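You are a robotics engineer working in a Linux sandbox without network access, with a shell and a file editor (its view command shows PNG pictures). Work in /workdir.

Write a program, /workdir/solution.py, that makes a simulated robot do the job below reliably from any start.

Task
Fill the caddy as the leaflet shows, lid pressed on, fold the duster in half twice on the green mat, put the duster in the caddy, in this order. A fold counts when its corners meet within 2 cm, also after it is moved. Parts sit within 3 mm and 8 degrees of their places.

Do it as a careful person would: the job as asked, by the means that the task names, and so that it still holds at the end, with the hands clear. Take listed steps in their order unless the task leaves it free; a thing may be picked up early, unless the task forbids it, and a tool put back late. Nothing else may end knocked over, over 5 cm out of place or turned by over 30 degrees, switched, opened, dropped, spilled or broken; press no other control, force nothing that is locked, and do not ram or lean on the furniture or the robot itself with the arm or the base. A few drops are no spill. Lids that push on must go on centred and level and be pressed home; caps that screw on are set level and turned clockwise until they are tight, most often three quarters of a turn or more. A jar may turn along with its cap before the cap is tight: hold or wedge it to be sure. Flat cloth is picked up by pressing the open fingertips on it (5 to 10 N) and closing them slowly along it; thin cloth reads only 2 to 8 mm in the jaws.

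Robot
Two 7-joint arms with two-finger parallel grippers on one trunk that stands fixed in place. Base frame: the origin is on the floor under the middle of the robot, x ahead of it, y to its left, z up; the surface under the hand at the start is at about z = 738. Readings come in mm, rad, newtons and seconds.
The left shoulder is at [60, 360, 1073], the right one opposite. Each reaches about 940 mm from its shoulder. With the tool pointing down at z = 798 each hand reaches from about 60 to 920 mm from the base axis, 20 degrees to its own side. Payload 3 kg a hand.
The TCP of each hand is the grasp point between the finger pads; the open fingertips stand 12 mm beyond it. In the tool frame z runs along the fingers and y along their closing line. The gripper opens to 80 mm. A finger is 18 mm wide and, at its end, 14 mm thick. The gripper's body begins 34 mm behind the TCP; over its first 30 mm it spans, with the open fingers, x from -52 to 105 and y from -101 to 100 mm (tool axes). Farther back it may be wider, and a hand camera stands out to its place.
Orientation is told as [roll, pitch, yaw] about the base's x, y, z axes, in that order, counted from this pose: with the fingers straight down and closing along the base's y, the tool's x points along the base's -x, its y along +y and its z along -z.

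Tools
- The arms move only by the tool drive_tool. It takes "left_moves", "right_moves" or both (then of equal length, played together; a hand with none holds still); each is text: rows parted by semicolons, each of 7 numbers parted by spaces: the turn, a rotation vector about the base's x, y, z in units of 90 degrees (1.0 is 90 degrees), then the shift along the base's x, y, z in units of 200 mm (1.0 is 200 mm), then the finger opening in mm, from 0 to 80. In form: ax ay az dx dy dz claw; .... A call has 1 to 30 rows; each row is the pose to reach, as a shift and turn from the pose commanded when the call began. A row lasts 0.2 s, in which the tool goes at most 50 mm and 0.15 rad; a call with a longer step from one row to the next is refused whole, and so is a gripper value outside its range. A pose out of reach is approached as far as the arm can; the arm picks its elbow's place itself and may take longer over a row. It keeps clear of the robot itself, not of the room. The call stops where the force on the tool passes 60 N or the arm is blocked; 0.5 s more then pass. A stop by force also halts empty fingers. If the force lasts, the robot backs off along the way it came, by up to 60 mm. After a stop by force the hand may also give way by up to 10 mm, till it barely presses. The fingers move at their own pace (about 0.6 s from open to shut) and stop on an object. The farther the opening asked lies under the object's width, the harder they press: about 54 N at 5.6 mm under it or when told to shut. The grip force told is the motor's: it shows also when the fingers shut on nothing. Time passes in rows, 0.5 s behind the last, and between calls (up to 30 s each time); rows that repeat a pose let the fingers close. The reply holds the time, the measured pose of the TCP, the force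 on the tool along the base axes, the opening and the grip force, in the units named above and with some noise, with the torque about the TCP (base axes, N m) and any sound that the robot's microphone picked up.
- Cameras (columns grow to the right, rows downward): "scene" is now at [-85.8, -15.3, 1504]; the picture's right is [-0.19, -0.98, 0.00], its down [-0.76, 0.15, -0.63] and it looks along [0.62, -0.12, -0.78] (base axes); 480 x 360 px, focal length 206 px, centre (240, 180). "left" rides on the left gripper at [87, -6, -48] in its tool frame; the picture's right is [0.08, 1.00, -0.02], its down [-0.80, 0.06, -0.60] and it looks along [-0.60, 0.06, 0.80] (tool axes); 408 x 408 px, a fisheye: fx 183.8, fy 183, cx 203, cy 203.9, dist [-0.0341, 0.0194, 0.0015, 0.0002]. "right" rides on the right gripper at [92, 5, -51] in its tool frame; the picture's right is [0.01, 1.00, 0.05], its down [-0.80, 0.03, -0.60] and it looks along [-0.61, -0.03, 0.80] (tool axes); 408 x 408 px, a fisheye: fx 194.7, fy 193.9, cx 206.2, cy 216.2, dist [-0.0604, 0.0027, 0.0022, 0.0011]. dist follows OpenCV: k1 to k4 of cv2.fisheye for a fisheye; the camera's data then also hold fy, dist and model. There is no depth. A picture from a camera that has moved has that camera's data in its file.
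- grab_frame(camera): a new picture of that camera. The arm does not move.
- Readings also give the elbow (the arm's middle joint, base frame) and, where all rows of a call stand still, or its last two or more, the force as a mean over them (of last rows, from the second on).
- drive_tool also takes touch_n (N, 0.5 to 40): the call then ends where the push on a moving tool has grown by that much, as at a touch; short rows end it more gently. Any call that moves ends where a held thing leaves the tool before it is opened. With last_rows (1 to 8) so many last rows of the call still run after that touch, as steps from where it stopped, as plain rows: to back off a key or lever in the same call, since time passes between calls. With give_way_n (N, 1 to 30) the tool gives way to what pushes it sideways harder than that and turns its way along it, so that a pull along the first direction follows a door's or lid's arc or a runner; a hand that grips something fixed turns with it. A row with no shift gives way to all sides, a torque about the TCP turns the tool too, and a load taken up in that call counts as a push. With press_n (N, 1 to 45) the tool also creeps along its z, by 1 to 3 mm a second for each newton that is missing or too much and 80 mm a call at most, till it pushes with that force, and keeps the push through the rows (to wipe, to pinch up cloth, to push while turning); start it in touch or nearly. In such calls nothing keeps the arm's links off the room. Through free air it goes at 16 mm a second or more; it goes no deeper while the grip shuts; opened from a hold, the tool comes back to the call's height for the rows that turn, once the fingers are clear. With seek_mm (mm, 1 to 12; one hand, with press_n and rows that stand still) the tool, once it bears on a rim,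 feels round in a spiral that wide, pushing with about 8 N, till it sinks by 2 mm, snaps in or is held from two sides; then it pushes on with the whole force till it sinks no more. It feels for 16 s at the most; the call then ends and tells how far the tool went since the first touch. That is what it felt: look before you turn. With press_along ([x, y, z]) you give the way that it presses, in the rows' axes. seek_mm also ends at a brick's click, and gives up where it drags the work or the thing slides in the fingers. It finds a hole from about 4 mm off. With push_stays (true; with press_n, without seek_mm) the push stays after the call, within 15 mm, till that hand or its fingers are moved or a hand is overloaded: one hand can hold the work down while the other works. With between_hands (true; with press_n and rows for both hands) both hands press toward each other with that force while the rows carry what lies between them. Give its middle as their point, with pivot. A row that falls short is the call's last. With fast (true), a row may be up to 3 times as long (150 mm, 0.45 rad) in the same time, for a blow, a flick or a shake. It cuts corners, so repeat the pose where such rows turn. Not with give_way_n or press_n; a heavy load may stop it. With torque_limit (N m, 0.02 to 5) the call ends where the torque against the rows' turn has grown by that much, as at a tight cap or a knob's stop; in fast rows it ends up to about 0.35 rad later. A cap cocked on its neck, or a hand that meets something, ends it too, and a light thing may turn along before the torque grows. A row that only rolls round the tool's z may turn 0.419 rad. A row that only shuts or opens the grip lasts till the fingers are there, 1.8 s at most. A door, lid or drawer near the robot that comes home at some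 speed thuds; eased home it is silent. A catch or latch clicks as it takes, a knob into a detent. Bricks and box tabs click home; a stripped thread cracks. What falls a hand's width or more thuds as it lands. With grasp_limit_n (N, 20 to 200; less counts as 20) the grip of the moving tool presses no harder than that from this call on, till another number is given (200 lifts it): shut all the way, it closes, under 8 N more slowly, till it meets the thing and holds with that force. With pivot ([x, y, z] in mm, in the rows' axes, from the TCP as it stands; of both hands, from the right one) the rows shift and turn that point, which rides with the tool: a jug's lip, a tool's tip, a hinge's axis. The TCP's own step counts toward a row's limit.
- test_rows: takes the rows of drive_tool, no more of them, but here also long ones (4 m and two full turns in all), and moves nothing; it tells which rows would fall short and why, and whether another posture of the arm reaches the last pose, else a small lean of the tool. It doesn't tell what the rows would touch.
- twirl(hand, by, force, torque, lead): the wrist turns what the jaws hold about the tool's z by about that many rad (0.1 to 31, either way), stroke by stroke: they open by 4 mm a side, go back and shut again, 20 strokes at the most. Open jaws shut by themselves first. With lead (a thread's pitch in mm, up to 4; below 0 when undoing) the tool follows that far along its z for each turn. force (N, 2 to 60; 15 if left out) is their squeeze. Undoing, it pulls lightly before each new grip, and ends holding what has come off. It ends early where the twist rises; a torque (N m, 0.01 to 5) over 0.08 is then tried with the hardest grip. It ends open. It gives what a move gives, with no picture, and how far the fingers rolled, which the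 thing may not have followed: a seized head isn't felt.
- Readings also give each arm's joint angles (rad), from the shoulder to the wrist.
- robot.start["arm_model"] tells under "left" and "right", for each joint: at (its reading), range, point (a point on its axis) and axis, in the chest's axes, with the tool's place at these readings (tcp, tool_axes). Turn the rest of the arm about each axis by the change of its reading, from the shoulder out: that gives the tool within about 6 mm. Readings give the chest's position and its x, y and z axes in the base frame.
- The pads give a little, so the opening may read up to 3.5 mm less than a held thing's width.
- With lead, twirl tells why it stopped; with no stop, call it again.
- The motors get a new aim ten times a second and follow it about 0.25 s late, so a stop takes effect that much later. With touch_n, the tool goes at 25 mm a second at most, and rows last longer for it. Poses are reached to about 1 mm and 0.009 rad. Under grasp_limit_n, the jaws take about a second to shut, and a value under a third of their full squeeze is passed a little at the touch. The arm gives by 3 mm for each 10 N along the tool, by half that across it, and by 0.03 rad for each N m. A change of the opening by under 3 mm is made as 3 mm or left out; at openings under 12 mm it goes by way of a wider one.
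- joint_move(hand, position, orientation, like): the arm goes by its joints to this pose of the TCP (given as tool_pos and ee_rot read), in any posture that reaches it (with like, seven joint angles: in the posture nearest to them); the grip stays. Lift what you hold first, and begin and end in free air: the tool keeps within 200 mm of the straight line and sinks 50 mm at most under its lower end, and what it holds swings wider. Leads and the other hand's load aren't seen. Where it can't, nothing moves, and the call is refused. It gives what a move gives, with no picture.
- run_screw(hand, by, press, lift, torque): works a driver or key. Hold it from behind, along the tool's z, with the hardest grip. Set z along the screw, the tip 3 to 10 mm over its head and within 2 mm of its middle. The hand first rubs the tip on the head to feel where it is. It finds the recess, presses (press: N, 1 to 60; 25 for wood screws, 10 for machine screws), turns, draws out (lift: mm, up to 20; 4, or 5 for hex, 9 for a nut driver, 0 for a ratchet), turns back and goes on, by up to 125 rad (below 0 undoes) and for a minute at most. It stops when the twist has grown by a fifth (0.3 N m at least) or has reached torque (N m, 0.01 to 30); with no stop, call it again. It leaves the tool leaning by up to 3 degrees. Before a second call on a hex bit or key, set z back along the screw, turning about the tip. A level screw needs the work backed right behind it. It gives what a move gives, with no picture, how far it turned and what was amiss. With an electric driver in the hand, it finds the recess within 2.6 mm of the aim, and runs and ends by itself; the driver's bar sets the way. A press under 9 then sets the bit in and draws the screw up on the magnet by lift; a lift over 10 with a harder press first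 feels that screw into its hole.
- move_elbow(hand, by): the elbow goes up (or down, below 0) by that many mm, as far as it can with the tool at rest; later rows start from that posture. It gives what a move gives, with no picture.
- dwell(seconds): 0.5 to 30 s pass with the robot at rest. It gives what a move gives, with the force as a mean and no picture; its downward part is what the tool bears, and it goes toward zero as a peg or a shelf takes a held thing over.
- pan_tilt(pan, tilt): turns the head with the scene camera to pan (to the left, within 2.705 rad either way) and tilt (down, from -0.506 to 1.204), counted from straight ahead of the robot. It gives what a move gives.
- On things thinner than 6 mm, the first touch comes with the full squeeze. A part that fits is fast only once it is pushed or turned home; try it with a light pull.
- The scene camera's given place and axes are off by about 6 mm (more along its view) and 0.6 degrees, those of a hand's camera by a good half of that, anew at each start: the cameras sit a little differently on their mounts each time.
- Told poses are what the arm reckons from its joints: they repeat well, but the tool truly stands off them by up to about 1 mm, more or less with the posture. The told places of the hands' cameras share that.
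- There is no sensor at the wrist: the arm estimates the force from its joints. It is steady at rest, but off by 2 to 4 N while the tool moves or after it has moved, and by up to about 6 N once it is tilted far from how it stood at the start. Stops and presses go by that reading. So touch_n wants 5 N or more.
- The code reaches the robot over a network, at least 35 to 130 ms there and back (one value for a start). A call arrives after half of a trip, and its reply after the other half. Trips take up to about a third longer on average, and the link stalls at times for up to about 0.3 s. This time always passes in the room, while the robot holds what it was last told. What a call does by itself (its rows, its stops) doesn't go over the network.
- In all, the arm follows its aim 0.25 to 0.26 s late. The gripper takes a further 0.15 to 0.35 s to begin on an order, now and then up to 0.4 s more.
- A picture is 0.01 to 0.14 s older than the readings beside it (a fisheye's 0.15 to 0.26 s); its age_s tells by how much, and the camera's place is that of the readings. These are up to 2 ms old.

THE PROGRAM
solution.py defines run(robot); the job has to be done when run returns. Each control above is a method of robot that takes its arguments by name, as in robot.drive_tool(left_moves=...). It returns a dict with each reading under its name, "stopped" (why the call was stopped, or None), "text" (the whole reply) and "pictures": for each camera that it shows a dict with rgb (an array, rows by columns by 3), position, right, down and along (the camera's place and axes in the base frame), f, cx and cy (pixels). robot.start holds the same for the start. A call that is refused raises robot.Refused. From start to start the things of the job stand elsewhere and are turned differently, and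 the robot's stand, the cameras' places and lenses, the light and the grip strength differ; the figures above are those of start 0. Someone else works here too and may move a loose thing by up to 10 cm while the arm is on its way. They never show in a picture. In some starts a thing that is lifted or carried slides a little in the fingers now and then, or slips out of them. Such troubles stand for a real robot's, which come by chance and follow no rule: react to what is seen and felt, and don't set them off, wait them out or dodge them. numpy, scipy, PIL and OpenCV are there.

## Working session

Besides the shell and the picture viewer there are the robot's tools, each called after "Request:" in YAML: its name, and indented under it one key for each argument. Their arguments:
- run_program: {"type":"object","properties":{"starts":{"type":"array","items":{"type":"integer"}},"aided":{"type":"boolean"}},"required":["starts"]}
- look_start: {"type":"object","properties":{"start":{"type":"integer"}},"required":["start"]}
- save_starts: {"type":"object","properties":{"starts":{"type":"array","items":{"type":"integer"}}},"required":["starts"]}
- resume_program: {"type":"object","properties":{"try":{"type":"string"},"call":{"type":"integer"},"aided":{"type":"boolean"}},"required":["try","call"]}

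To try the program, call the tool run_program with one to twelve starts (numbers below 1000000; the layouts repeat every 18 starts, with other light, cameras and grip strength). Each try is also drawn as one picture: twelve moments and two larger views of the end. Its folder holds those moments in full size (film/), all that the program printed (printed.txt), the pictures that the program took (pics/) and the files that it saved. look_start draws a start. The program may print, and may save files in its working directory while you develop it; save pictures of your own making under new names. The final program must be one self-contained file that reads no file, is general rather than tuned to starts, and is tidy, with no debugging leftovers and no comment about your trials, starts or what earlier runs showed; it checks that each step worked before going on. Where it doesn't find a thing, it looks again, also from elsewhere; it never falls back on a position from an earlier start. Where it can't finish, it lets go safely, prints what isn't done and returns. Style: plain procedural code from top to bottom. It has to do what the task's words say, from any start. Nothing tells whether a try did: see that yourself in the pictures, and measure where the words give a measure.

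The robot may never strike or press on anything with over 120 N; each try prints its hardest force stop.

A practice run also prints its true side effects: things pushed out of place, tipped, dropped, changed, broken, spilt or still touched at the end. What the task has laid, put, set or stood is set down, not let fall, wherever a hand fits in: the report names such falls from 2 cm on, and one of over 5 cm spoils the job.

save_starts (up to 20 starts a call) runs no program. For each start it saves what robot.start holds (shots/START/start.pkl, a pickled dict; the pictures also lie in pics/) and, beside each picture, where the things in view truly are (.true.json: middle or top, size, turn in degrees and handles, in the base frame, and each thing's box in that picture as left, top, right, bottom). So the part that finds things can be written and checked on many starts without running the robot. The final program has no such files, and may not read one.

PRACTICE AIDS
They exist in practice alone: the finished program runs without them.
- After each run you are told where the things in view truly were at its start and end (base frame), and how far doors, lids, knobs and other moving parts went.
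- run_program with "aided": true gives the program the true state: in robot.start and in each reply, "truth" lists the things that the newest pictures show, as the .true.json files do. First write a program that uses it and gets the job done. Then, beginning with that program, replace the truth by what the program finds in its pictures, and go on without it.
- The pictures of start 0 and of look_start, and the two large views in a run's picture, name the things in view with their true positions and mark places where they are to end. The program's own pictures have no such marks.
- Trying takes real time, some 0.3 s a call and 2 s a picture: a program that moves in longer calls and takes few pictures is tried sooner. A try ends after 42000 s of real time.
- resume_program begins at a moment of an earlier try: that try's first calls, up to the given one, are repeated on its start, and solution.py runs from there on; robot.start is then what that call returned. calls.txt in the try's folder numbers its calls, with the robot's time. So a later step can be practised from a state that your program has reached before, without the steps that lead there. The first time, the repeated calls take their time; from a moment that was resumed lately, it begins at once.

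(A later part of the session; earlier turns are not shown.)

```bash
cd /workdir && cat src/e_parts.py
```

```text
# ---------------------------------------------------------------- close looks

def viewpoints(hand, place, distance, aside=0):
    """Poses that show a place to the hand camera from above, or as nearly so as reach and room allow."""
    choices = []
    inward = heading(bearing(SHOULDER[hand] - place))
    for (short, pitch), yaw in product(((0, 10), (0, 25), (50, 10), (50, 30), (100, -10)), range(0, 360, 15)):
        eye, axes = place + aside + distance * UP + short * inward, facing(yaw, pitch)
        sight = unit(place - eye) @ axes
        if sight @ CAMERA_AXIS > 0.77 and -sight[0] < 0.8 * sight[2]:
            choices.append((eye - axes @ CAMERA, axes, 1.5 * short + 2 * abs(pitch - 10)))
    return ranked_poses(hand, choices, 80, job.load.get(hand))


def look_at(hand, place, distance=115, aside=0):
    travel_to_best(hand, viewpoints(hand, place, distance, aside), hold=1)
    return take_picture(hand)


def take_turn(place):
    """The right hand wherever it reaches with ease, else the nearer one; the other makes way."""
    right_reaches = apart(place, SHOULDER["right"]) < max(740, apart(place, SHOULDER["left"]))
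    unwind()
    park("left" if right_reaches else "right")
    return "right" if right_reaches else "left"


def close_looks(guesses, height, distance):
    """Look down on one guess after the other; give the hand, its picture and the point at that height each time."""
    for guess in guesses:
        hand, near = take_turn(guess), above(guess, ground(guess) + height)
        try:
            picture = look_at(hand, near, distance)
        except Setback:
            continue
        yield hand, picture, near


def follow_caddy(expected, found):
    """Put the caddy where a point of it was found, and give that point; if it was not, search the mat for the caddy."""
    if found is None:
        survey()
        job.caddy.centre = job.guesses["caddy"]
        raise Setback("the caddy is not where it was expected")
    job.caddy.centre = above(job.caddy.centre + found - expected, 0)
    return found


def sight_seat(name, distance=115):
    """Look down on the recess or the hole; give its middle."""
    expected = caddy_place(name, height_of("block"))
    return follow_caddy(expected, find_circle(look_at("right", expected, distance), expected, job.scale * RADIUS[name], distance / 3))


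def measure_caddy():
    """Find the caddy's recess and hole, and from them its place, its yaw and the size of the things."""
    for last in (False, True):
        try:
            recess = sight_seat("recess", 150)
            break
        except Setback:
            job.caddy.yaw += 180
            if last:
                raise
    expected = caddy_place("hole", height_of("block"))
    picture = look_at("right", (recess + expected) / 2, 150)
    recess = find_circle(picture, recess, job.scale * RADIUS["recess"], 15)
    hole = find_circle(picture, expected, job.scale * RADIUS["hole"], 30)
    if recess is None or hole is None:
        raise Setback("the caddy's hole was not found")
    job.scale = apart(recess, hole) / apart(IN_CADDY["recess"], IN_CADDY["hole"])
    job.caddy.yaw = bearing(recess - hole) - 90
    job.caddy.centre = above(job.caddy.centre + recess - caddy_place("recess"), 0)


def calibrate_camera():
    """See the recess and the hole from several sides, and work out how the right camera sits on its hand."""
    names = ("recess", "hole")
    seats = np.array([caddy_place(name, height_of("block")) for name in names])
    sightings = []
    for seat, turn, distance in ((0, 0, 110), (1, 0, 110), (1, 150, 110), (0, 150, 110), (0, 150, 230), (0, 0, 230)):
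        wanted = facing(bearing(seats[0] - SHOULDER["right"]) + turn)
        poses = viewpoints("right", seats[seat], distance)
        travel_to_best("right", sorted(poses, key=lambda pose: -round(np.sum(pose[1] * wanted), 2)), hold=1)
        picture = take_picture("right")
        for index, name in enumerate(names):
            found = find_circle(picture, seats[index], job.scale * RADIUS[name], 18)
            if found is not None:
                sightings.append((picture, index, project(picture, found)))

    def misfits(values):
        places = seats + np.c_[values[6:].reshape(2, 2), [0, 0]]
        pixels = [project({**picture, **corrected_camera(picture, values[:6])}, places[index]) - pixel
                  for picture, index, pixel in sightings]
        return np.concatenate([*pixels, 0.5 * values[:6] / [3, 3, 3, 0.005, 0.005, 0.005]])

    fit = least_squares(misfits, np.zeros(10), loss="soft_l1")
    log('calib', len(sightings), fit.x[:3], np.degrees(fit.x[3:6]), np.abs(fit.fun).max())
    if len(sightings) < 7 or np.percentile(np.abs(fit.fun), 85) > 1.5:
        raise Setback("the views of the caddy do not agree")
    job.camera_error["right"] = fit.x[:6]


def find_caddy():
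    job.caddy = None
    feel_table()
    measure_caddy()
    calibrate_camera()
    measure_caddy()


# ---------------------------------------------------------------- picking up and setting down

def lowest_grasp(axes, grip):
    """Height of the TCP at which the fingertips just clear what lies under them."""
    return 1.5 + np.abs(axes[2]) @ [9, grip / 2 + 14, TIP]


def grasp(hand, point, axes, width, extent):
    """Come down gently round a part, whose outer points are extent, and shut the fingers on it."""
    if go(hand, point, axes, step=5, touch_n=8) and position(hand)[2] > point[2] + 3:
        raise Setback("the fingers met something on their way down")
    work_fingers([hand], [0, 0], grasp_limit_n=200)
    job.load[hand] = SimpleNamespace(width=width, axes=axes, points=(extent - position(hand)) @ axes)
    check_hold(hand)


def holds(hand):
    return hand in job.load and abs(opening(hand) - job.load[hand].width) < 7


def check_hold(hand):
    if not holds(hand):
        raise Setback("the fingers do not hold the part")


def let_go(hand, wider=20):
    job.load.pop(hand, None)
    work_fingers([hand], [min(opening(hand) + wider, 80)] * 2)


def set_down(hand, spot, turns=range(0, 360, 20), pitch=0):
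    """Lay what the hand holds on the mat, tipped by pitch and turned by one of the angles (the first are liked best)."""
    load = job.load[hand]
    axes = turned(load.axes[:, 1], pitch) @ load.axes
    point = above(spot, -(load.points @ axes[2]).min())
    travel_to_best(hand, ranked_poses(hand, [(point, turned(UP, turn) @ axes, 3 * rank) for rank, turn in enumerate(turns)], 80), back=8)
    check_hold(hand)
    touch_down(hand, 10)
    let_go(hand)
    shift([hand], 110 * UP)


def fit_in(point, axes, depth, push, hops=()):
    """Lower the held part into its seat, which it enters by that depth, and push it in; give what is left to go.

    If it lands on the rim, it is tried that many hops aside, or without any it feels its way in."""
    for hop in (0, *hops):
        go_exactly("right", point + hop + (depth + 12) * UP, axes)
        check_hold("right")
        touch_down("right", depth + 20)
        log('touched', position("right") - point, force("right"))
        if position("right")[2] < point[2] + 0.6 * depth:
            break
        if not hops:
            work_fingers(["right"], [0] * 3, press_n=12, press_along=[0, 0, -1], seek_mm=5)
            log('sought', position("right") - point)
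    press_down("right", push)
    log('pressed', position("right") - point, force("right"), opening("right"))
    return position("right")[2] - point[2]


# ---------------------------------------------------------------- the tin and its lid

def find_round(name, picture, near, within):
    """The middle of the top of the tin or the lid, or None; only the lid has a label with dark letters."""
    found = find_circle(picture, near, job.scale * RADIUS[name], within, 0.13)
    if found is None or is_warm(sample(picture, level_grid(found, 12, 1), "tint")).mean() < 0.5:
        return None
    darkest, usual = np.percentile(sample(picture, level_grid(found, 11, 1))[..., 0] + 8, [6, 50])
    if (darkest < 0.77 * usual) != (name == "lid"):
        return None
    return find_circle(picture, found, job.scale * RADIUS["label"], 5, 0.1) if name == "lid" else found


def yellowness_at(picture, point):
    return np.median(yellowness(sample(picture, level_grid(point, 7, 1), "tint")))


def find_lying_tin(picture, near):
    """The middle and the axis of the tin if it lies on its side, and how yellow its band is; else None."""
    grid, radius = level_grid(near, 70, 1), job.scale * RADIUS["tin"]
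    yellow = yellowness(sample(picture, grid, "tint")) * in_view(picture, grid)
    band = grid[largest_patch(ndimage.binary_opening(yellow > max(0.5 * np.percentile(yellow, 99), 0.2), iterations=2))]
    if len(band) < radius ** 2 or np.abs(band - near).max() > 68:
        return None
    middle = band.mean(0)
    across, along, _ = np.linalg.svd(band - middle, full_matrices=False)[2]
    log('band', len(band), np.ptp(band @ across), np.ptp(band @ along), yellowness_at(picture, middle))
    if abs(np.ptp(band @ across) - 2 * radius) > 12 or abs(np.ptp(band @ along) - 0.8 * radius) > 8:
        return None
    return above(middle, ground(middle) + radius), along, yellowness_at(picture, middle)


def rim(name, middle, axis=UP):
    """Points round the rim of the tin or the lid."""
    spoke = job.scale * RADIUS[name] * unit(np.cross(axis, [1, 1, 1]))
    return np.array([middle + turned(axis, angle) @ spoke for angle in range(0, 360, 20)])


def right_tin(hand, middle, along, band):
    """Stand the lying tin up on the open mat; if it can't be taken from its open end, lay it handy there."""
    forget(middle, 55)
    spot, radius, half = open_spot(BETWEEN_HANDS, 130), job.scale * RADIUS["tin"], height_of("tin") / 2
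    extent = np.concatenate([rim("tin", middle + end * half * along, along) for end in (-1, 1)])
    for turn in (0, 180):
        axes = facing(bearing(along) + turn, -8)
        roomy = clearance(middle, axes, hand_boxes(80), obstacles()) > 4 and reach_left(hand, middle, axes) > 5
        if roomy and in_reach(*route(hand, middle, axes)):
            travel(hand, middle + 20 * UP, axes, grip=80, hold=1)
            if yellowness_at(take_picture(hand), middle + half * axes[:, 0]) > 0.55 * band:
                grasp(hand, middle, axes, 2 * radius, extent)
                return set_down(hand, spot, pitch=62)
    choices = [(middle + rise * UP, facing(bearing(along) + turn, pitch), pitch - 3 * rise)
               for turn, rise in ((90, 15), (270, 15), (0, 5), (180, 5)) for pitch in (0, 20, 35)]
    point, axes = travel_to_best(hand, ranked_poses(hand, choices, 70), back=35, grip=70)
    grasp(hand, point, axes, 2 * (half if abs(axes[:, 1] @ along) > 0.5 else radius), extent)
    handy = bearing(spot - SHOULDER["right"]) - bearing(along) + np.array([0, 180, 20, 200, -20, 160])
    return set_down(hand, spot, handy)


def pick_round(name, guesses):
    """Take the tin or the lid in the upright right hand, bringing it nearer first if need be.

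    Gives the middle of its underside in tool axes."""
    for hand, picture, near in close_looks(guesses, height_of(name), 115):
        top = find_round(name, picture, near, 40)
        if top is not None:
            break
        lying = find_lying_tin(picture, near) if name == "tin" else None
        if lying:
            right_tin(hand, *lying)
            raise Setback("the tin had fallen on its side")
    else:
        raise Setback(f"the {name} was not found")
    forget(top, 45)
    upright = hand == "right" and apart(top, SHOULDER[hand]) < 780
    foot, choices = top - height_of(name) * UP, []
    slants = [(0, 0)] if upright else [(pitch, 0) for pitch in range(-20, 41, 10)] + [(43, 6), (43, 11)]
    for (pitch, short), yaw in product(slants, bearing(SHOULDER[hand] - top) + np.arange(0, 360, 15)):
        axes = facing(yaw, pitch)
        point = foot + short * heading(yaw) + max(0.85 * height_of(name), lowest_grasp(axes, 80)) * UP
        choices.append((point, axes, 2 * abs(pitch) + 5 * short))
    point, axes = travel_to_best(hand, ranked_poses(hand, choices, 80), back=25, grip=80)
    grasp(hand, point, axes, 2 * job.scale * RADIUS[name], rim(name, foot))
    if upright:
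        return (foot - position(hand)) @ tool_axes(hand) * [1, 0, 1]
    spot = open_spot(BETWEEN_HANDS, 110)
    set_down(hand, spot)
    return pick_round(name, [spot])


def upright_choices(seat, foot):
    """Poses of the upright hand that bring a point, given in tool axes, to a seat."""
    return [(seat - facing(yaw) @ foot, facing(yaw), 0) for yaw in job.caddy.yaw + np.arange(0, 360, 15)]


def put_round(name, seat, depth, push):
    """Fetch the tin or the lid and fit its underside to a seat, which it enters by that depth."""
    poses = ranked_poses("right", upright_choices(seat, pick_round(name, job.guesses[name])), 70)
    fit_in(*travel_to_best("right", poses, back=depth + 20), depth, push)
    let_go("right", 14)
    shift(["right"], 50 * UP)


def top_in_recess(name, aside=0):
    """The middle of the top of the tin or the lid if it is seen over the recess, from that far aside; else None."""
    top = caddy_place("recess", height_of("recess") + height_of("closed tin" if name == "lid" else "tin"))
    return find_round(name, look_at("right", top, aside=aside * heading(job.caddy.yaw + 90)), top, 35)


def tin_is_seated():
    """Whether the tin stands upright at the height that the recess gives it."""
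    straight = top_in_recess("tin")
    aslant = None if straight is None else top_in_recess("tin", 80)
    log('tin seen', straight is not None and straight - caddy_place("recess"), aslant is not None and aslant - straight)
    return aslant is not None and apart(aslant, straight) < 3.6 and apart(straight, caddy_place("recess")) < 20


def seat_tin():
    """Stand the tin in the caddy's recess."""
    survey()
    if not tin_is_seated():
        if apart(job.guesses["tin"][0], caddy_place("recess")) < 45:
            pick_round("tin", job.guesses["tin"])
            set_down("right", open_spot(BETWEEN_HANDS, 110))
            survey()
        put_round("tin", above(sight_seat("recess", 125), height_of("recess")), height_of("block") - height_of("recess"), 12)
        if not tin_is_seated():
            raise Setback("the tin does not stand in its recess")
    job.stowed["recess"] = (job.scale * RADIUS["lid"], height_of("recess") + height_of("tin") - 3)


def set_lid():
    """Set the lid on the tin."""
    survey()
    top = follow_caddy(caddy_place("recess"), top_in_recess("tin"))
    overlap = height_of("tin") + height_of("lid") - height_of("closed tin")
    put_round("lid", top - overlap * UP, overlap, 20)


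def close_tin():
    """Put the lid on the tin and press it home."""
    if top_in_recess("lid") is None:
        set_lid()
    top = top_in_recess("lid")
    if top is None:
        raise Setback("the lid does not lie on the tin")
    choices = [(top - facing(yaw, pitch) @ [-pitch / 2, 0, TIP], facing(yaw, pitch), 0.4 * pitch)
               for yaw, pitch in product(range(0, 360, 15), (0, 16))]
    point, axes = travel_to_best("right", ranked_poses("right", choices, 0), back=14, grip=0, hold=2)
    touch_down("right", 18)
    press_down("right", 40)
    proud = position("right")[2] - point[2]
    log('lid proud', proud, force("right"))
    shift(["right"], 30 * UP)
    work_fingers(["right"], [80, 80])
    if proud < -2.5:
        raise Setback("the lid does not lie on the tin")
    if proud > 2.5:
        foot = top + (proud - height_of("lid")) * UP
        grasp("right", foot + lowest_grasp(axes, 80) * UP, axes, 2 * job.scale * RADIUS["lid"], rim("lid", foot))
        raise Setback("the lid did not go home")


# ---------------------------------------------------------------- the brush

def find_brush(picture, near):
    """The end of the red handle and the level direction from it to the bristles, or None."""
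    grid = level_grid(near, 120, 1)
    red = redness(sample(picture, grid, "tint")) * in_view(picture, grid)
    handle = grid[largest_patch(ndimage.binary_opening(red > np.percentile(red, [75, 99.3]) @ [0.35, 0.65], iterations=2))]
    if len(handle) < 700:
        return None
    along = np.linalg.svd(handle - handle.mean(0), full_matrices=False)[2][0]
    spread = (handle - handle.mean(0)) @ along
    if abs(np.ptp(spread) / (job.scale * HANDLE_LENGTH) - 1) > 0.15:
        return None
    along *= -np.sign(spread.min() + spread.max())  # the handle thickens toward the bristles
    return handle.mean(0) - 0.543 * job.scale * HANDLE_LENGTH * along, along


def slanted_grasp(place, yaw):
    """The grasp of a lying brush from which a quarter turn of the hand stands it on its handle."""
    axes = facing(yaw, 43)
    return above(place, ground(place) + lowest_grasp(axes, 50)), axes


def pick_brush(guesses, turned_round=False):
    """Take the brush aslant in the right hand, laying it handy first if need be.

    Gives its handle's end and its direction in tool axes."""
    width, length = height_of("brush"), job.scale * BRUSH_LENGTH
    for hand, picture, near in close_looks(guesses, width / 2, 135):
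        found = find_brush(picture, near)
        if found:
            break
    else:
        raise Setback("the brush was not found")
    end, along = found
    for share in np.linspace(0, 1, 9):
        forget(end + share * length * along, 24)
    extent = np.concatenate([rectangle(end + length / 2 * along + side * width / 2 * UP, bearing(along), length, width)
                             for side in (-1, 1)])
    slanted = slanted_grasp(end + 0.7 * length * along, bearing(along))
    if hand == "right" and ranked_poses(hand, [(*slanted, 0)], 62) and in_reach(*route(hand, *slanted)):
        with suppress(Setback):
            travel(hand, slanted[0] + 25 * UP, slanted[1], grip=50)
    if np.linalg.norm(slanted[0] + 25 * UP - position("right")) < 5:
        grasp(hand, *slanted, width, extent)
        return (end - width / 6 * UP - position(hand)) @ tool_axes(hand) * [1, 0, 1], unit(along + 0.035 * UP) @ slanted[1]
    if turned_round:
        raise Setback("the brush does not lie handy")

    middle, choices = end + 0.57 * length * along, []
    for turn in (0, 180):
        for pitch, roll in ((0, 0), (20, 0), (35, 0), (-15, 0), (0, 12), (0, -12), (20, 12), (20, -12)):
            axes = facing(bearing(along) + turn, pitch, roll)
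            choices.append((above(middle, ground(middle) + lowest_grasp(axes, 45)), axes, abs(pitch) + 4 * abs(roll)))
    grasp(hand, *travel_to_best(hand, ranked_poses(hand, choices, 45), back=25, grip=45), width, extent)
    spot = open_spot(BETWEEN_HANDS, 130)
    yaws = bearing(spot - SHOULDER["right"]) + np.array([80, 60, 100, 120, 40, 140, 160, -60, -80])
    set_down(hand, spot, [yaw - bearing(along) for yaw in yaws if ranked_poses("right", [(*slanted_grasp(spot, yaw), 0)], 80)])
    return pick_brush([spot], True)


def brush_stands():
    """Whether the red handle is seen to rise from the caddy's hole."""
    hole, picture = caddy_place("hole", height_of("block")), look_at("right", caddy_place("recess"), 230)
    across = unit(np.cross(hole - picture["place"], UP))
    lines = np.array([[hole + height * UP + side * across for side in range(-30, 31)] for height in (15, 22, 30)])
    warmth = np.percentile(sample(picture, lines, "tint")[..., 0], [45, 88], axis=1)
    log('brush stands', warmth)
    return warmth[1].min() > 0.55 and (warmth[1] - warmth[0]).min() > 0.2


def set_brush():
    """Put the brush's handle into the caddy's hole."""
    survey()
    hole = sight_seat("hole")
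    end, along = pick_brush(job.guesses["brush"])
    lying = tool_axes("right") @ along
    upright = turned(np.cross(lying, UP), np.degrees(np.arccos(lying[2]))) @ tool_axes("right")
    floor, depth = above(hole, height_of("hole")), height_of("block") - height_of("hole")
    choices = [(floor - turned(UP, turn) @ upright @ end, turned(UP, turn) @ upright, 0) for turn in range(0, 360, 10)]
    if shift(["right"], 22 * UP, step=8):
        raise Setback("the brush slipped")
    point, axes = travel_to_best("right", ranked_poses("right", choices, 40), back=depth + 20, hold=1)
    seen = find_circle(take_picture("right"), hole, job.scale * RADIUS["hole"], 15)
    log('brush', tt('wax brush'), hole, seen is not None and seen - hole, bearing(axes[:, 2]) - job.caddy.yaw, np.array(job.readings['right_joint angles']))
    if seen is None or apart(seen, hole) > 5:
        raise Setback("the caddy's hole is not where it was")
    hops = [size * heading(bearing(axes[:, 2]) + turn) for size, step in ((1.5, 90), (3, 60), (5.5, 180)) for turn in range(0, 360, step)]
    if fit_in(point, axes, depth, 12, hops) > 0.65 * depth:
        raise Setback("the brush did not enter its hole")
    let_go("right")
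    go("right", position("right") - 60 * tool_axes("right")[:, 2], step=15)
    shift(["right"], 100 * UP)


def stand_brush():
    """Stand the brush on its handle in the caddy's hole."""
    if not brush_stands():
        set_brush()
        if not brush_stands():
            raise Setback("the brush does not stand in its hole")
    job.stowed["hole"] = (14, height_of("hole") + job.scale * BRUSH_LENGTH)
```

```bash
cd /workdir && cat src/f_cloth.py
```

```text
# ---------------------------------------------------------------- seeing the duster

def choose_bench():
    """Choose the stretch of the mat's front edge behind which the duster is folded."""
    middle = job.mat.mean(0)
    front = min((job.mat + np.roll(job.mat, 1, axis=0)) / 2, key=lambda side: unit(side - middle)[0])
    job.ahead = bearing(middle - front)
    left = heading(job.ahead + 90)

    def merit(spot):
        reach = max(apart(spot + 290 * heading(job.ahead) + 135 * SIDE[hand] * left, SHOULDER[hand]) for hand in HANDS)
        return 2 * min(np.abs((caddy_outline() - spot) @ left).min(), 260) - reach

    job.edge = max((front + offset * left for offset in range(-240, 241, 10)), key=merit)
    picture, offsets, fits = look_at("right", bench(10), 200), np.arange(-25, 25.1, 0.5), []
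    for ahead in job.ahead + np.arange(-4, 4.1, 0.25):
        grid = job.edge + offsets[:, None, None] * heading(ahead) + np.arange(-150, 151, 2)[:, None] * heading(ahead + 90)
        shade = np.median(np.log(sample(picture, grid) + 8), axis=1)
        change = np.linalg.norm(ndimage.gaussian_filter1d(shade, 2, axis=0, order=1), axis=1)
        fits.append((change.max(), offsets[change.argmax()], ahead))
    log('edge', np.array(max(fits)) * [100, 1, 1] - [0, 0, job.ahead])
    _, offset, job.ahead = max(fits)
    job.edge = bench(offset)


def bench(ahead, left=0.0, height=0.0):
    """A point told from the middle of the chosen stretch of the mat's front edge."""
    return above(job.edge + ahead * heading(job.ahead) + left * heading(job.ahead + 90), height)


def trace_duster(picture, near):
    """The duster's shape on a grid round a place, or None if it is not in the picture."""
    grid = level_grid(near, 280, 1)
    tint, seen = sample(picture, grid, "tint"), in_view(picture, grid)
    on_mat = np.minimum(depth_inside(job.mat, grid), -35 - depth_inside(caddy_outline(), grid))
    rough = largest_patch(ndimage.binary_opening(is_warm(tint) & seen & (on_mat > -10), iterations=3))
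    if rough.sum() < 90 ** 2:
        return None
    warmth, hue, away = tint[..., 0], tint[..., 0] - tint[..., 1], ndimage.distance_transform_edt(~rough)
    mask = np.where(on_mat > 10, (warmth > 0.5 * np.median(warmth[rough])) & (away < 25),
                    (hue > 0.5 * np.median(hue[rough])) & (away < 8))
    mask = ndimage.binary_fill_holes(largest_patch(ndimage.binary_opening(mask)))
    cells = cv2.findContours(mask.astype(np.uint8), cv2.RETR_EXTERNAL, cv2.CHAIN_APPROX_NONE)[0][0][:, 0, ::-1]
    outline = grid[tuple(cells.T)]
    centre, _, yaw = cv2.minAreaRect(outline[:, :2].astype(np.float32))
    yaw = job.ahead + wrap(4 * (yaw - job.ahead)) / 4
    return SimpleNamespace(grid=grid, mask=mask, cells=cells, outline=outline, area=int(mask.sum()), centre=above(centre, 0),
                           yaw=yaw, depth=np.ptp(outline @ heading(yaw)), width=np.ptp(outline @ heading(yaw + 90)),
                           corners=outer_corners(outline, yaw), eye=picture["place"],
                           whole=not (mask & ~ndimage.binary_erosion(seen, iterations=4)).any())


def see_duster(near, height=330):
    """Look down on the duster; if it is not near this place, search the mat for it."""
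    for rise, back in ((height, 0), (380, 45), (380, 0), (430, 45)):
        hand, choices = take_turn(near), []
        for (turn, pitch), short in product(((0, 10), (0, 5), (-90 * SIDE[hand], 14), (180, 14)), (0, 40, 80, 160)):
            eye = above(near, rise) - short * heading(job.ahead) - back * heading(job.ahead + turn)
            axes = facing(job.ahead + turn, pitch)
            choices.append((eye - axes @ CAMERA, axes, 0.3 * abs(turn) + short - 4 * pitch))
        travel_to_best(hand, ranked_poses(hand, choices, 80), hold=1, grip=80)
        duster = trace_duster(take_picture(hand), above(near, 3))
        if duster and (duster.whole or rise > 400) and apart(duster.centre, near) < 90:
            job.things["duster"] = np.empty((0, 3))
            return duster
        if duster:
            near = duster.centre
        else:
            survey()
            near = job.things["duster"].mean(0) if len(job.things["duster"]) else bench(MIDDLE)
    raise Setback("the duster was not found")


def outer_corners(outline, yaw):
    """The outline's four corners as they lie on the bench: far left, near left, near right, far right."""
    reaches = [outline @ heading(yaw + angle) for angle in (45, 135, 225, 315)]
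    return np.array([outline[reach > reach.max() - 2].mean(0) for reach in reaches])


def measure_corners(duster):
    """Put the duster's corners where they are seen from straight above, at the heights that follow from both views."""
    for index, aslant in enumerate(duster.corners):
        view = trace_duster(look_at("right", aslant, 230), aslant)
        if view is None:
            raise Setback("the duster is no longer where it was")
        corner = outer_corners(view.outline, duster.yaw)[index]
        rays = np.array([view.eye - corner, aslant - duster.eye])
        duster.corners[index] = corner + np.linalg.lstsq(rays.T, aslant - corner, rcond=None)[0][0] * rays[0]
    return duster


def far_corner(hand, near):
    """The duster's far corner on this hand's side, as its camera sees it near a place."""
    grid = level_grid(near, 45, 1)
    tint = sample(take_picture(hand), grid, "tint")
    if is_warm(tint).sum() < 15 ** 2:
        raise Setback("a corner of the duster was not seen")
    cloth = ndimage.binary_opening(tint[..., 0] > 0.5 * np.median(tint[is_warm(tint)][:, 0]))
    return outer_corners(grid[largest_patch(cloth)], job.ahead)[0 if hand == "left" else 3]


def corner_faults(duster):
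    """How far the outline stays from making a right angle at each corner."""
    faults = []
    for index, corner in enumerate(outer_corners(duster.outline, duster.yaw)):
        sides = np.array([heading(duster.yaw + 90 * index), heading(duster.yaw + 90 * index + 90)])
        spread = duster.outline[np.linalg.norm(duster.outline - corner, axis=1) < 70] @ sides.T
        faults.append(np.linalg.norm(spread - spread.max(0), axis=1).min())
    return np.array(faults)


# ---------------------------------------------------------------- handling cloth

def slide_duster(start, yaw, turn, *goals):
    """Press the open fingers on the duster, turn them, and slide them to each goal."""
    hand = take_turn(start)
    if yaw is None:
        yaw = bearing(start - SHOULDER[hand]) - 45 * SIDE[hand] - turn / 2
    axes = min((facing(yaw + flip) for flip in (0, 180)), key=lambda axes: abs(wrist_twist(hand, start, axes) + turn / 2))
    travel(hand, above(start, 65), axes, grip=70)
    touch_down(hand, 57)
    height = position(hand)[2] - job.table
    move(*({hand: (above(goal, height), turned(UP, turn) @ axes)} for goal in goals), step=20, press_n=5)
    shift([hand], 70 * UP)


def inner_places(duster, margin):
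    """The places that lie this far inside the outline, or nearly as far as any."""
    depth = ndimage.distance_transform_edt(duster.mask)
    return duster.grid[depth > min(margin, 0.8 * depth.max())]


def line_up(duster, turn):
    """Turn the duster and slide it to the middle of the bench; give its new shape."""
    cloth = inner_places(duster, 40)
    slide_duster(cloth[np.linalg.norm(cloth - cloth.mean(0), axis=1).argmin()], None, turn, bench(MIDDLE))
    return see_duster(bench(MIDDLE))


def holds_cloth(hand):
    return 0.7 < opening(hand) < 15


def carry(*stops, **options):
    """Move hands that hold the duster."""
    arrive(*stops, **options)
    if not all(holds_cloth(hand) for hand in stops[0]):
        raise Setback("the duster slipped out of a hand")


def hover(poses, height, grip):
    """Bring the hands from the sides to this height over {hand: (place, axes)}."""
    unwind()
    outward = heading(job.ahead + 90)
    stops = [{hand: (above(place + aside * SIDE[hand] * outward, height + rise), axes) for hand, (place, axes) in poses.items()}
             for aside, rise in ((70, 130), (0, 45), (0, 0))]
    arrive(*stops[:2], step=45, grip=grip)
    arrive(stops[2], step=25)


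def pinch(hands, grip):
    """Press the open fingertips on the cloth under them and shut them; tell whether they hold it."""
    work_fingers(hands, [grip] * 5 + [0] * 4, press_n=10, grasp_limit_n=45)
    trace('pinched', grip, *[opening(h) for h in hands], pics=hands)
    return all(holds_cloth(hand) for hand in hands)


def let_cloth_go(hands, grip):
    """Open the fingers while they bear lightly on the cloth, which smooths out the pinch, and lift them."""
    work_fingers(hands, [0] * 3 + [grip] * 2, press_n=5)
    shift(hands, 70 * UP)


def hold_across(ahead, height, span, lean=0.0, hands=HANDS):
    """Poses of the hands on a line along the table's edge, cameras outward, leaning ahead by lean."""
    return side_by_side(bench(ahead, 0, height), job.ahead, span, lean, hands)


def side_by_side(middle, yaw, span, lean, hands=HANDS):
    """Poses of the hands across the direction yaw, leaning that way; close together, they also lean apart."""
    return {hand: (middle + SIDE[hand] * span / 2 * heading(yaw + 90),
                   turned(heading(yaw + 90), lean) @ facing(yaw - 90 * SIDE[hand], -12 * (0 < span < 150))) for hand in hands}


def jut_out(front, inward, overhang):
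    """Slide the duster, which lies in the direction inward from a point of its rim, until that point juts over the table's edge."""
    slide_duster(front + 90 * heading(inward), inward, wrap(job.ahead - inward), bench(90 - overhang))


def take_by_faces(hands, span, overhang, leans, thickness):
    """Scoop up the cloth that juts over the table's edge, and shut the hands on it; tell whether they hold at least this much."""
    def jaws(before, height, grip=80):
        """Poses with the tip of the lower pad that far before the edge, and at that height."""
        offset = turned(heading(job.ahead + 90), -lean) @ (grip / 2 * heading(job.ahead) + TIP * UP)
        return side_by_side(bench(-before, 0, height) + offset, job.ahead, span, -lean, hands)

    unwind()
    arrive(hold_across(250, 200, 2 * span, 0, hands), hold_across(150, 100, span, 0, hands), grip=80)
    for lean in leans:
        for hand in hands:
            with suppress(job.robot.Refused):  # a low elbow spares the wrist, which bends only so far outward
                job.readings.update(job.robot.move_elbow(hand=hand, by=-90 if lean == leans[0] else -30))
        low = max(9 - 80 * np.sin(np.radians(lean)), -7 - overhang)
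        approach = [hold_across(0, 90, span, -lean, hands), jaws(60, 18), jaws(overhang + 3, low), jaws(8, low)]
        scoop = [jaws(overhang / 2, -3), jaws(4.5, 4.5)]
        if in_reach(*approach, *scoop):
            break
    arrive(*approach, step=15, hold=1)
    trace('under', pics=hands[:1])
    arrive(*scoop, step=3, hold=1)
    for hand in hands:
        drive({hand: [(*jaws(4, 4.5, grip)[hand], grip) for grip in np.repeat((64, 48, 32, 16, 0, 0), 3)]}, grasp_limit_n=45)
    trace('scooped', lean, *[opening(h) for h in hands], *[np.array(job.readings[h + '_joint angles']) for h in hands], pics=hands)
    if all(holds_cloth(hand) and opening(hand) > thickness for hand in hands):
        return True
    move(jaws(17, -2, 60), jaws(62, 54, 60), step=10, grip=60)
    return False


def lay_flap(hands, way):
    """Open the fingers on an edge that they hold upright, and tip it over this way as they leave."""
    work_fingers(hands, [22] * 2)
    move(*({hand: (position(hand) + ahead * way + rise * UP, tool_axes(hand)) for hand in hands}
           for ahead, rise in ((20, 2), (40, 22), (40, 90))), step=12)


# ---------------------------------------------------------------- spreading the duster

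def drape(duster):
    """Slide most of the duster over the table's edge, where it falls open, and back; give its new shape."""
    cloth = inner_places(duster, 38)
    offsets = cloth - cloth.mean(0)
    start = cloth[(offsets @ heading(job.ahead) - np.abs(offsets @ heading(job.ahead + 90))).argmax()]
    slide_duster(start, job.ahead, 0, bench(150), *[bench(28)] * 5, bench(MIDDLE + 110))
    return see_duster(bench(MIDDLE))


def trail(hand):
    """Pinch up the cloth under the hand, lift it high and trail it over the bench, which undoes folds."""
    if pinch([hand], PINCH):
        way = [above(position(hand), 400)] + [bench(ahead, 0, height) for ahead, height in ((-35, 400), (-35, 190), (40, 50), (MIDDLE + 110, 19))]
        carry(*({hand: (point, tool_axes(hand))} for point in way))
    let_cloth_go([hand], PINCH)


def draw_out(duster):
    """Trail the duster by its top layer at a long side; give its new shape."""
    outward = heading(duster.yaw + (180 if duster.width > duster.depth else 90))
    cloth = inner_places(duster, 20)
    offsets = cloth - cloth.mean(0)
    place = cloth[(offsets @ outward - np.abs(offsets @ np.cross(outward, UP))).argmax()]
    hand = take_turn(place)
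    axes = min((facing(bearing(outward) + flip) for flip in (0, 180)), key=lambda axes: abs(wrist_twist(hand, place, axes)))
    travel(hand, above(place, 50), axes, grip=PINCH)
    go(hand, above(place, 20))
    trail(hand)
    return see_duster(bench(MIDDLE))


def open_out(duster):
    """Let one side after the other fall open until the whole duster shows; give its shape."""
    areas = []
    for count in range(24):
        if areas and duster.area > 0.95 * DUSTER ** 2 and corner_faults(duster).max() < 24:
            return duster
        areas.append(duster.area)
        if len(areas) > 4 and duster.area < min(0.75 * DUSTER ** 2, 1.1 * areas[-5]):
            duster, areas = draw_out(duster), []
            trace('drawn out', round(duster.area / DUSTER ** 2, 2), pics=[])
        askew = duster.yaw - job.ahead if duster.area > 0.6 * DUSTER ** 2 else 0
        duster = drape(line_up(duster, wrap((90 if count % 2 else 180) - askew)))
        trace('draped', round(duster.area / DUSTER ** 2, 2), np.array([duster.depth, duster.width, corner_faults(duster).max()]).round(), pics=[])
    raise Setback("the duster did not fall open")


def pull_diagonal(ends, length):
    """Press on the duster at a left and a right corner, and draw them apart to this length."""
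    ways = {hand: SIDE[hand] * heading(bearing(ends[0] - ends[1])) for hand in HANDS}
    hover({hand: (end - 55 * ways[hand], facing(bearing(-ways[hand]))) for hand, end in zip(HANDS, ends)}, 18, 30)
    pulls = [0] * 4 + list(np.linspace(0, 4 + 0.5 * (length - apart(*ends)), 6))
    drive({hand: [(position(hand) + pull * ways[hand], tool_axes(hand), 30) for pull in pulls] for hand in HANDS}, press_n=6)
    shift(HANDS, 70 * UP)


def pull_square(duster):
    """Draw the open duster's diagonals out until its sides are taut and at right angles; give its shape."""
    for leeway in (6, 7, 8, 9, 10, 12, 14):
        if abs(duster.yaw - job.ahead) > 12 or apart(duster.centre, bench(MIDDLE)) > 40:
            duster = line_up(duster, job.ahead - duster.yaw)
        corners = measure_corners(duster).corners
        sides = [apart(corners[index], corners[index - 1]) for index in range(4)]
        short, long = sorted((corners[[0, 2]], corners[[1, 3]]), key=lambda ends: apart(*ends))
        trace('measured', np.round(sides), round(apart(*long) - apart(*short)), pics=[])
        if corners[3, 2] > corners[:3, 2].max() + leeway - 3:  # this corner will lie on top, so it must not curl up
            log('curled', corners[:, 2] - job.table)
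            duster = line_up(duster, job.ahead + 90 - duster.yaw)
        elif apart(*long) - apart(*short) > leeway or np.ptp(sides) > leeway + 4:
            pull_diagonal(short, np.sqrt(2) * np.mean(sorted(sides)[2:]))
            duster = see_duster(bench(MIDDLE))
        else:
            return duster
    raise Setback("the duster does not lie flat")
```

```bash
cd /workdir && cat src/f_fold.py src/g_main.py; cat dev/hooks.py
```

```text
# ---------------------------------------------------------------- folding the duster

def fold_across(duster, grip):
    """Pinch up the duster's middle line, let its halves hang, and pull it back onto the mat doubled."""
    corners = duster.corners * [1, 1, 0]
    along, across = corners[[0, 3]].mean(0) - corners[[1, 2]].mean(0), corners[:2].mean(0) - corners[2:].mean(0)
    line, poses = unit(across + np.cross(UP, along)), {}
    crossing = duster.outline[np.abs((duster.outline - corners.mean(0)) @ np.cross(line, UP)) < 1]
    for hand in HANDS:
        outward = SIDE[hand] * line
        poses[hand] = (crossing[(crossing @ outward).argmax()] - 15 * outward, facing(bearing(-outward), -7))
    hover(poses, 18, grip)
    if not pinch(HANDS, grip):
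        let_cloth_go(HANDS, grip)
        return see_duster(bench(MIDDLE))
    log('at', in_bench(np.array([position(h) for h in HANDS])))
    drop, span = np.linalg.norm(along) / 2, apart(position("left"), position("right"))
    carry({hand: (above(position(hand), 100), tool_axes(hand)) for hand in HANDS}, hold_across(100, drop + 35, span), step=25, hold=2)
    trace('hang', span, pics=HANDS)
    carry(hold_across(-70, drop + 35, span), hold_across(-70, 50, span),
          *(hold_across(ahead, height, span, lean=16) for ahead, height in ((-10, 25), (20, 20), (drop + 40, 20))), step=20)
    work_fingers(HANDS, [25, 25])
    shift(HANDS, 70 * UP)
    return see_duster(bench(120), 280)


def fold_over(duster):
    """Take the near end of the doubled duster in both hands, and swing it over onto the far end."""
    far_left, left, right, far_right = measure_corners(duster).corners
    width, length = apart(left, right), apart(far_left + far_right, left + right) / 2
    span, far = max(width - 34, 108), length - OVERHANG
    park("right")
    travel("left", *side_by_side(above(far_left, 90) - 82 * heading(job.ahead) - width / 2 * heading(job.ahead + 90), job.ahead, span, 10)["left"], hold=1)
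    left_camera_error = far_corner("left", above(far_left, 3)) - above(far_left, 3)
    trace('strip', in_bench(duster.corners), pics=[])
    jut_out((left + right) / 2, bearing(far_left + far_right - left - right), OVERHANG)
    if not take_by_faces(HANDS, span, OVERHANG, (35, 33, 29, 24), 2.2):
        return see_duster(bench(MIDDLE))
    arc = ((35, 70, -20), (far - length / 2, length / 2 - 4, 0), (far - 118, 120, 5), (far - 82, 90, 10))
    carry(*(hold_across(ahead, height, span, lean) for ahead, height, lean in arc), step=15, hold=1)
    far_left, far_right = (far_corner(hand, bench(far, SIDE[hand] * width / 2, 3)) for hand in HANDS)
    far_left -= left_camera_error
    trace('far end', in_bench(np.array([far_left, far_right])), width, far, left_camera_error, pics=[])
    if abs(apart(far_left, far_right) - width) > 25:
        raise Setback("the duster's far end does not lie flat")
    way = unit(np.cross(far_left - far_right, UP))
    middle = far_left + (width / 2 - 3) * unit(far_right - far_left)

    def over_end(ahead, height, lean):
        return side_by_side(above(middle + ahead * way, height), bearing(way), span, lean)

    carry(over_end(-40, 50, 15), over_end(-21, 27, 15), step=10, hold=1)
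    trace('laid', pics=HANDS)
    work_fingers(HANDS, [24])
    move(over_end(-6, 30, 8), grip=54, hold=1)
    move(over_end(4, 26, 0), over_end(42, 26, 0), over_end(50, 110, 0), step=12)
    return see_duster(bench(MIDDLE), 280)


def folds_of(duster):
    """How often the duster looks neatly folded in half."""
    short, long = sorted((duster.depth, duster.width))
    if duster.area < 0.85 * short * long or abs(short - DUSTER / 2 - 10) > 18:
        return 0
    return 2 if long < DUSTER / 2 + 28 else int(abs(long - DUSTER - 10) < 25)


def fold_once():
    """Spread the duster out, fold it in half, and turn it lengthwise; give its shape."""
    survey()
    choose_bench()
    duster = open_out(see_duster(bench(MIDDLE)))
    for grip in (PINCH, 54, 64):
        duster = fold_across(pull_square(duster), grip)
        if duster.area < 0.75 * DUSTER ** 2:
            break
    trace('ONCE', duster.depth, duster.width, duster.area / duster.depth / duster.width, pics=[])
    if folds_of(duster) != 1:
        raise Setback("the first fold went wrong")
    return line_up(duster, job.ahead - 90 - duster.yaw)


def fold_again():
    """Fold the doubled duster in half again, and turn its loose corners to the table's edge."""
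    duster = see_duster(bench(MIDDLE))
    if apart(duster.centre, bench(MIDDLE)) > 25:
        duster = line_up(duster, job.ahead - duster.yaw)
    if folds_of(duster) != 1:
        duster = fold_once()
    duster = fold_over(duster)
    trace('TWICE', duster.depth, duster.width, duster.area / duster.depth / duster.width, pics=[])
    if folds_of(duster) != 2:
        raise Setback("the second fold went wrong")
    line_up(duster, job.ahead + 135 - duster.yaw)


# ---------------------------------------------------------------- putting the duster away

def way_into_tray():
    """Stops that lay the hanging duster down along a diagonal of the tray, and the direction in which they lead."""
    tray, boxes, points = caddy_place("tray", height_of("tray")), hand_boxes(22), obstacles()
    for (askew, rise), turn in product(((0, 0), (12, 0), (-12, 0), (12, 10), (-12, 10), (18, 20), (-18, 20)), (135, 45, -135, -45)):
        way = heading(job.caddy.yaw + turn + askew)
        stops = [{"right": leaning_out(tray + ahead * way + height * UP, facing(bearing(way) - 90))}
                 for ahead, height in ((-105, 265), (-105, 190), (-75, 160), (50 - rise, 28 + rise), (90 - rise, 50 + rise))]
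        if all(clearance(*stop["right"], boxes, points) > 3 and reach_left("right", *stop["right"]) > 5 for stop in stops) and in_reach(*stops):
            log('way', turn, askew, rise, round(np.degrees(np.arccos(min(1, -stops[3]["right"][1][2, 2])))))
            return stops[:-1], way
    raise Setback("the tray is out of reach")


def lift_by_corners():
    """Slide the folded duster's loose corners over the table's edge, take all four, and lift it by them."""
    for overhang, thickness in ((30, 3.6), (38, 3.6), (45, 0)):
        duster = see_duster(bench(MIDDLE), 280)
        if apart(duster.centre, bench(MIDDLE)) > 40:
            duster = line_up(duster, 0)
        corners = measure_corners(duster).corners
        corners = np.roll(corners, -(corners @ heading(job.ahead)).argmin(), axis=0)
        trace('READY', pics=[])
        jut_out(corners[0], bearing(corners[2] - corners[0]), overhang)
        if take_by_faces(["right"], 0, overhang, (42, 39, 35, 29), thickness):
            way = ((50, 75, -20), (180, 210, 0), (180, 270, 0))
            return carry(*(hold_across(ahead, height, 0, lean, ["right"]) for ahead, height, lean in way), step=15)
    raise Setback("the folded duster was not caught at the table's edge")


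def lay_in_tray():
    """Lay the hanging duster down in the tray."""
    trace('lifted', opening("right"))
    stops, way = way_into_tray()
    carry(stops[0], step=20, hold=4)
    carry(*stops[1:], step=12)
    trace('laid')
    lay_flap(["right"], way)


def cloth_in_tray():
    """The places, 2 mm apart, that the duster covers in and round the tray, told from how the empty tray looked."""
    unwind(1.6)
    travel("right", job.empty_tray["tcp"], job.empty_tray["tool"], hold=1)
    grid = level_grid(caddy_place("tray", height_of("tray") + 10), 170, 2)
    change = sample(take_picture("right"), grid, "tint") - sample(job.empty_tray, grid, "tint")
    change = ndimage.gaussian_filter(change @ [1, -1], 1.5)
    covered = ndimage.binary_opening(change > max(0.08, 0.5 * np.percentile(change[45:-45, 45:-45], 80)), iterations=3)
    log('contrast', np.percentile(change[45:-45, 45:-45], 80), 2 * np.sqrt(covered.sum()))
    return grid[largest_patch(ndimage.binary_closing(covered, iterations=5))]


def see_empty_tray():
    """Put the caddy where the closed tin in it is seen, and give a picture of its tray."""
    expected = caddy_place("recess", height_of("recess") + height_of("closed tin"))
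    follow_caddy(expected, find_circle(look_at("right", expected, 190), expected, job.scale * RADIUS["label"], 45))
    return look_at("right", caddy_place("tray", height_of("tray")), 220)


def stow_duster():
    """Put the folded duster in the caddy's tray; if it has come undone, fold it anew."""
    lift_hands(150)
    park("left")
    job.empty_tray = job.empty_tray or see_empty_tray()
    tray = caddy_place("tray", height_of("tray"))
    if len(cloth_in_tray()) < 1000:
        if folds_of(see_duster(bench(MIDDLE), 280)) != 2:
            fold_again()
        lift_by_corners()
        lay_in_tray()
    cloth = cloth_in_tray()
    if len(cloth) < 1000:
        raise Setback("the duster does not lie in the tray")
    margin = depth_inside(rectangle(tray, job.caddy.yaw, *[job.scale * CADDY_SIZE[1]] * 2), cloth).min()
    sides = cv2.minAreaRect(cloth[:, :2].astype(np.float32))[1]
    trace('STOWED', margin, np.array(sides), pics=[])
    if margin < -10 or np.abs(np.array(sides) - DUSTER / 2).max() > 35:
        choices = [(above(cloth.mean(0), height_of("tray") + 35), facing(yaw), 0) for yaw in range(0, 360, 15)]
        travel_to_best("right", ranked_poses("right", choices, PINCH), grip=PINCH)
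        trail("right")
        raise Setback("the duster did not lie folded in the tray")
    park("right")
# ---------------------------------------------------------------- the job

def empty_hands():
    """Put down on the mat whatever is still held, and lift the open hands clear."""
    hanging = [hand for hand in HANDS if hand not in job.load and holds_cloth(hand) and position(hand)[2] > job.table + 18]
    if hanging:
        middle = np.mean([position(hand) for hand in hanging], axis=0)
        height = max(middle[2] - job.table, 160)
        way = (above(middle, height), bench(150, 0, height), bench(0, 0, 25))
        move(*({hand: (point + position(hand) - middle, tool_axes(hand)) for hand in hanging} for point in way), step=20)
    for hand in HANDS:
        if holds(hand):
            try:
                go(hand, above(position(hand), max(position(hand)[2] - job.table + 30, 100)), step=15)
                spot = open_spot(BETWEEN_HANDS, 130)
                choices = [(above(spot, 110), turned(UP, turn) @ job.load[hand].axes, 0) for turn in range(0, 360, 20)]
                travel_to_best(hand, ranked_poses(hand, choices, 80))
                set_down(hand, spot)
            except Setback:
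                touch_down(hand, position(hand)[2] - job.table - TIP - 2)
        let_go(hand)
        go(hand, above(position(hand), max(position(hand)[2] - job.table, 200)))


def persist(step, attempts):
    """Try a step until it has worked."""
    for attempt in range(attempts):
        try:
            return step()
        except (Setback, job.robot.Refused) as setback:
            log('SETBACK', step.__name__, str(setback)[:90])
            empty_hands()
            if attempt == attempts - 1:
                raise


def run(robot):
    vars(job).update(robot=robot, readings=dict(robot.start), grip={hand: 80.0 for hand in HANDS}, load={},
                     camera_error={hand: np.zeros(6) for hand in HANDS}, mat_tint={},
                     table=740.0, scale=1.0, surveys=0, stowed={}, caddy=None, empty_tray=None)
    steps = [(find_caddy, 3, "find the caddy"), (seat_tin, 7, "seat the tin"), (close_tin, 7, "press the lid on"),
             (stand_brush, 7, "stand the brush"), (fold_once, 6, "fold the duster in half"),
             (fold_again, 5, "fold it in half again"), (stow_duster, 4, "put the duster in the caddy")]
    for done, (step, attempts, _) in enumerate(steps):
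        try:
            persist(step, attempts)
        except (Setback, robot.Refused) as setback:
            print(f"Stopped: {setback}. Not done: {', '.join(words for _, _, words in steps[done:])}.")
            return
    print("The caddy is filled and the folded duster lies in it.")


# ---- development hooks
import pickle, time, sys, copy, traceback
DEV = SimpleNamespace(n=0, truth={}, tag='', t0=time.time(), log=open('log.txt', 'w'), keep=True, calls=0, last={}, limit=1e9)
def log(*a):
    txt = ' '.join(np.array2string(x, precision=1, suppress_small=True, separator=',', max_line_width=999).replace('\n', '').replace(' ', '') if isinstance(x, np.ndarray) else ('%.2f' % x if isinstance(x, (float, np.floating)) else str(x)) for x in a)
    DEV.log.write('[%d %.0f] %s\n' % (DEV.calls, job.readings['time_s'], txt)); DEV.log.flush()
def note_truth(r):
    tr = r.get('truth') or []
    if isinstance(tr, dict): tr = tr['things']
    for t in tr: DEV.truth[t['name'] + ('_top' if 'top' in t else '')] = t
def where(): return '<'.join([f.name for f in traceback.extract_stack()[::-1] if f.filename == traceback.extract_stack()[-1].filename and f.name not in ('where', 'call', 'drive', 'move', 'go', 'run', 'take_picture', 'snap')][:3])
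class Spy:
    def __init__(s, robot):
        s.r = robot; s.start = robot.start; s.Refused = robot.Refused; note_truth(robot.start); DEV.calls = 0
    def __getattr__(s, name):
        def call(**k):
            if job.readings['time_s'] > DEV.limit: DEV.limit = 1e9; raise TimeoutError('time cap')
            r = getattr(s.r, name)(**k); DEV.calls += 1; note_truth(r); DEV.last = r
            if r.get('stopped') and 'as much as was asked' not in r['stopped']: log('STOP', where(), r['stopped'][:110])
            if name == 'drive_tool' and 'short' in r['text'] and getattr(DEV, 'short', 0): log('FELL', where(), *[np.array(r[h + '_joint angles']) for h in HANDS], r['text'][max(r['text'].index('short') - 60, 0):][:170].replace('\n', ' '))
            if name == 'test_rows' and 'short' in r['text'] and getattr(DEV, 'short', 0): log('SHORT', where(), r['text'][:150])
            ex = {k: v for k, v in r.items() if 'sound' in k or 'heard' in k or 'microphone' in k}
            if ex: log('SOUND', where(), ex)
            return r
        return call
_take_picture = take_picture
def take_picture(camera):
    p = _take_picture(camera); DEV.n += 1
    if DEV.keep and 'survey' not in where():
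        d = {k: v for k, v in p.items() if k != 'tint'}; d['truth'] = DEV.last.get('truth'); d['table'] = getattr(job, 'table', None); d['tools'] = {h: (position(h), tool_axes(h), opening(h)) for h in HANDS}
        d['state'] = {k: v for k, v in job.__dict__.items() if k not in ('robot', 'readings', 'grid')}; d['call'] = DEV.calls
        pickle.dump(d, open('snap_%03d_%s_%s.pkl' % (DEV.n, camera, DEV.tag or where().replace('look_at<', '').split('<')[0]), 'wb'))
    return p
def snap(camera, tag):
    DEV.tag = tag; p = take_picture(camera); DEV.tag = ''; return p
def true(name, key='centre'): return np.array(DEV.truth[name][key], float)
def dev_begin(robot):
    job.robot = Spy(robot); job.readings = dict(robot.start)
    if 'left_tool_pos' not in job.readings: job.readings.update(robot.dwell(seconds=0.5))
    job.grip = {h: min(opening(h), 80) if job.readings[h + '_gripper_force'] < 5 else 0 for h in HANDS}
    job.camera_error = {h: np.zeros(6) for h in HANDS}; job.mat_tint = {}; job.table = 740.; job.caddy = None; job.scale = 1.0; job.surveys = 0; job.load = {}; job.stowed = {}; job.empty_tray = None
def dev_resume(robot, f):
    dev_begin(robot); st = pickle.load(open('/workdir/runs/' + f, 'rb'))['state']; st.pop('grip'); job.__dict__.update(st)
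    if isinstance(job.stowed, list): job.stowed = {'recess': (28, 49), 'hole': (14, 2 + job.scale * BRUSH_LENGTH)}
def tt(n): t = DEV.truth.get(n); return t and (t['centre'], t['tilt'], t['foot_top_z'])
import os
def variant():
    q = open('/workdir/dev/queue.txt').read().split('\n')
    n = max(int(d[:3]) for d in os.listdir('/workdir/runs') if d[:3].isdigit())
    try: n = int(os.path.basename(os.getcwd())[:3])
    except Exception: pass
    return q[1 + n - int(q[0])].split()
def corners(): return true('duster', 'own_corners') - job.table * UP
def gaps():
    c = corners(); return np.array([np.linalg.norm(c[i] - c[j]) for i, j in ((0, 1), (2, 3), (1, 2), (3, 0), (0, 2), (1, 3))]).round().astype(int)
def trace(tag, *a, pics=['right']):
    for h in pics: snap(h, tag)
    if 'duster' not in DEV.truth: return log(tag, *a)
    c = corners(); d = c - job.edge * [1, 1, 0]; b = np.c_[d @ heading(job.ahead), d @ heading(job.ahead + 90), c[:, 2]].round().astype(int)
    log(tag, *a, '|', b, DEV.truth['duster']['lies_open'], gaps())
def in_bench(c): d = c - job.edge; return np.c_[d @ heading(job.ahead), d @ heading(job.ahead + 90), d[:, 2]].round().astype(int)
```

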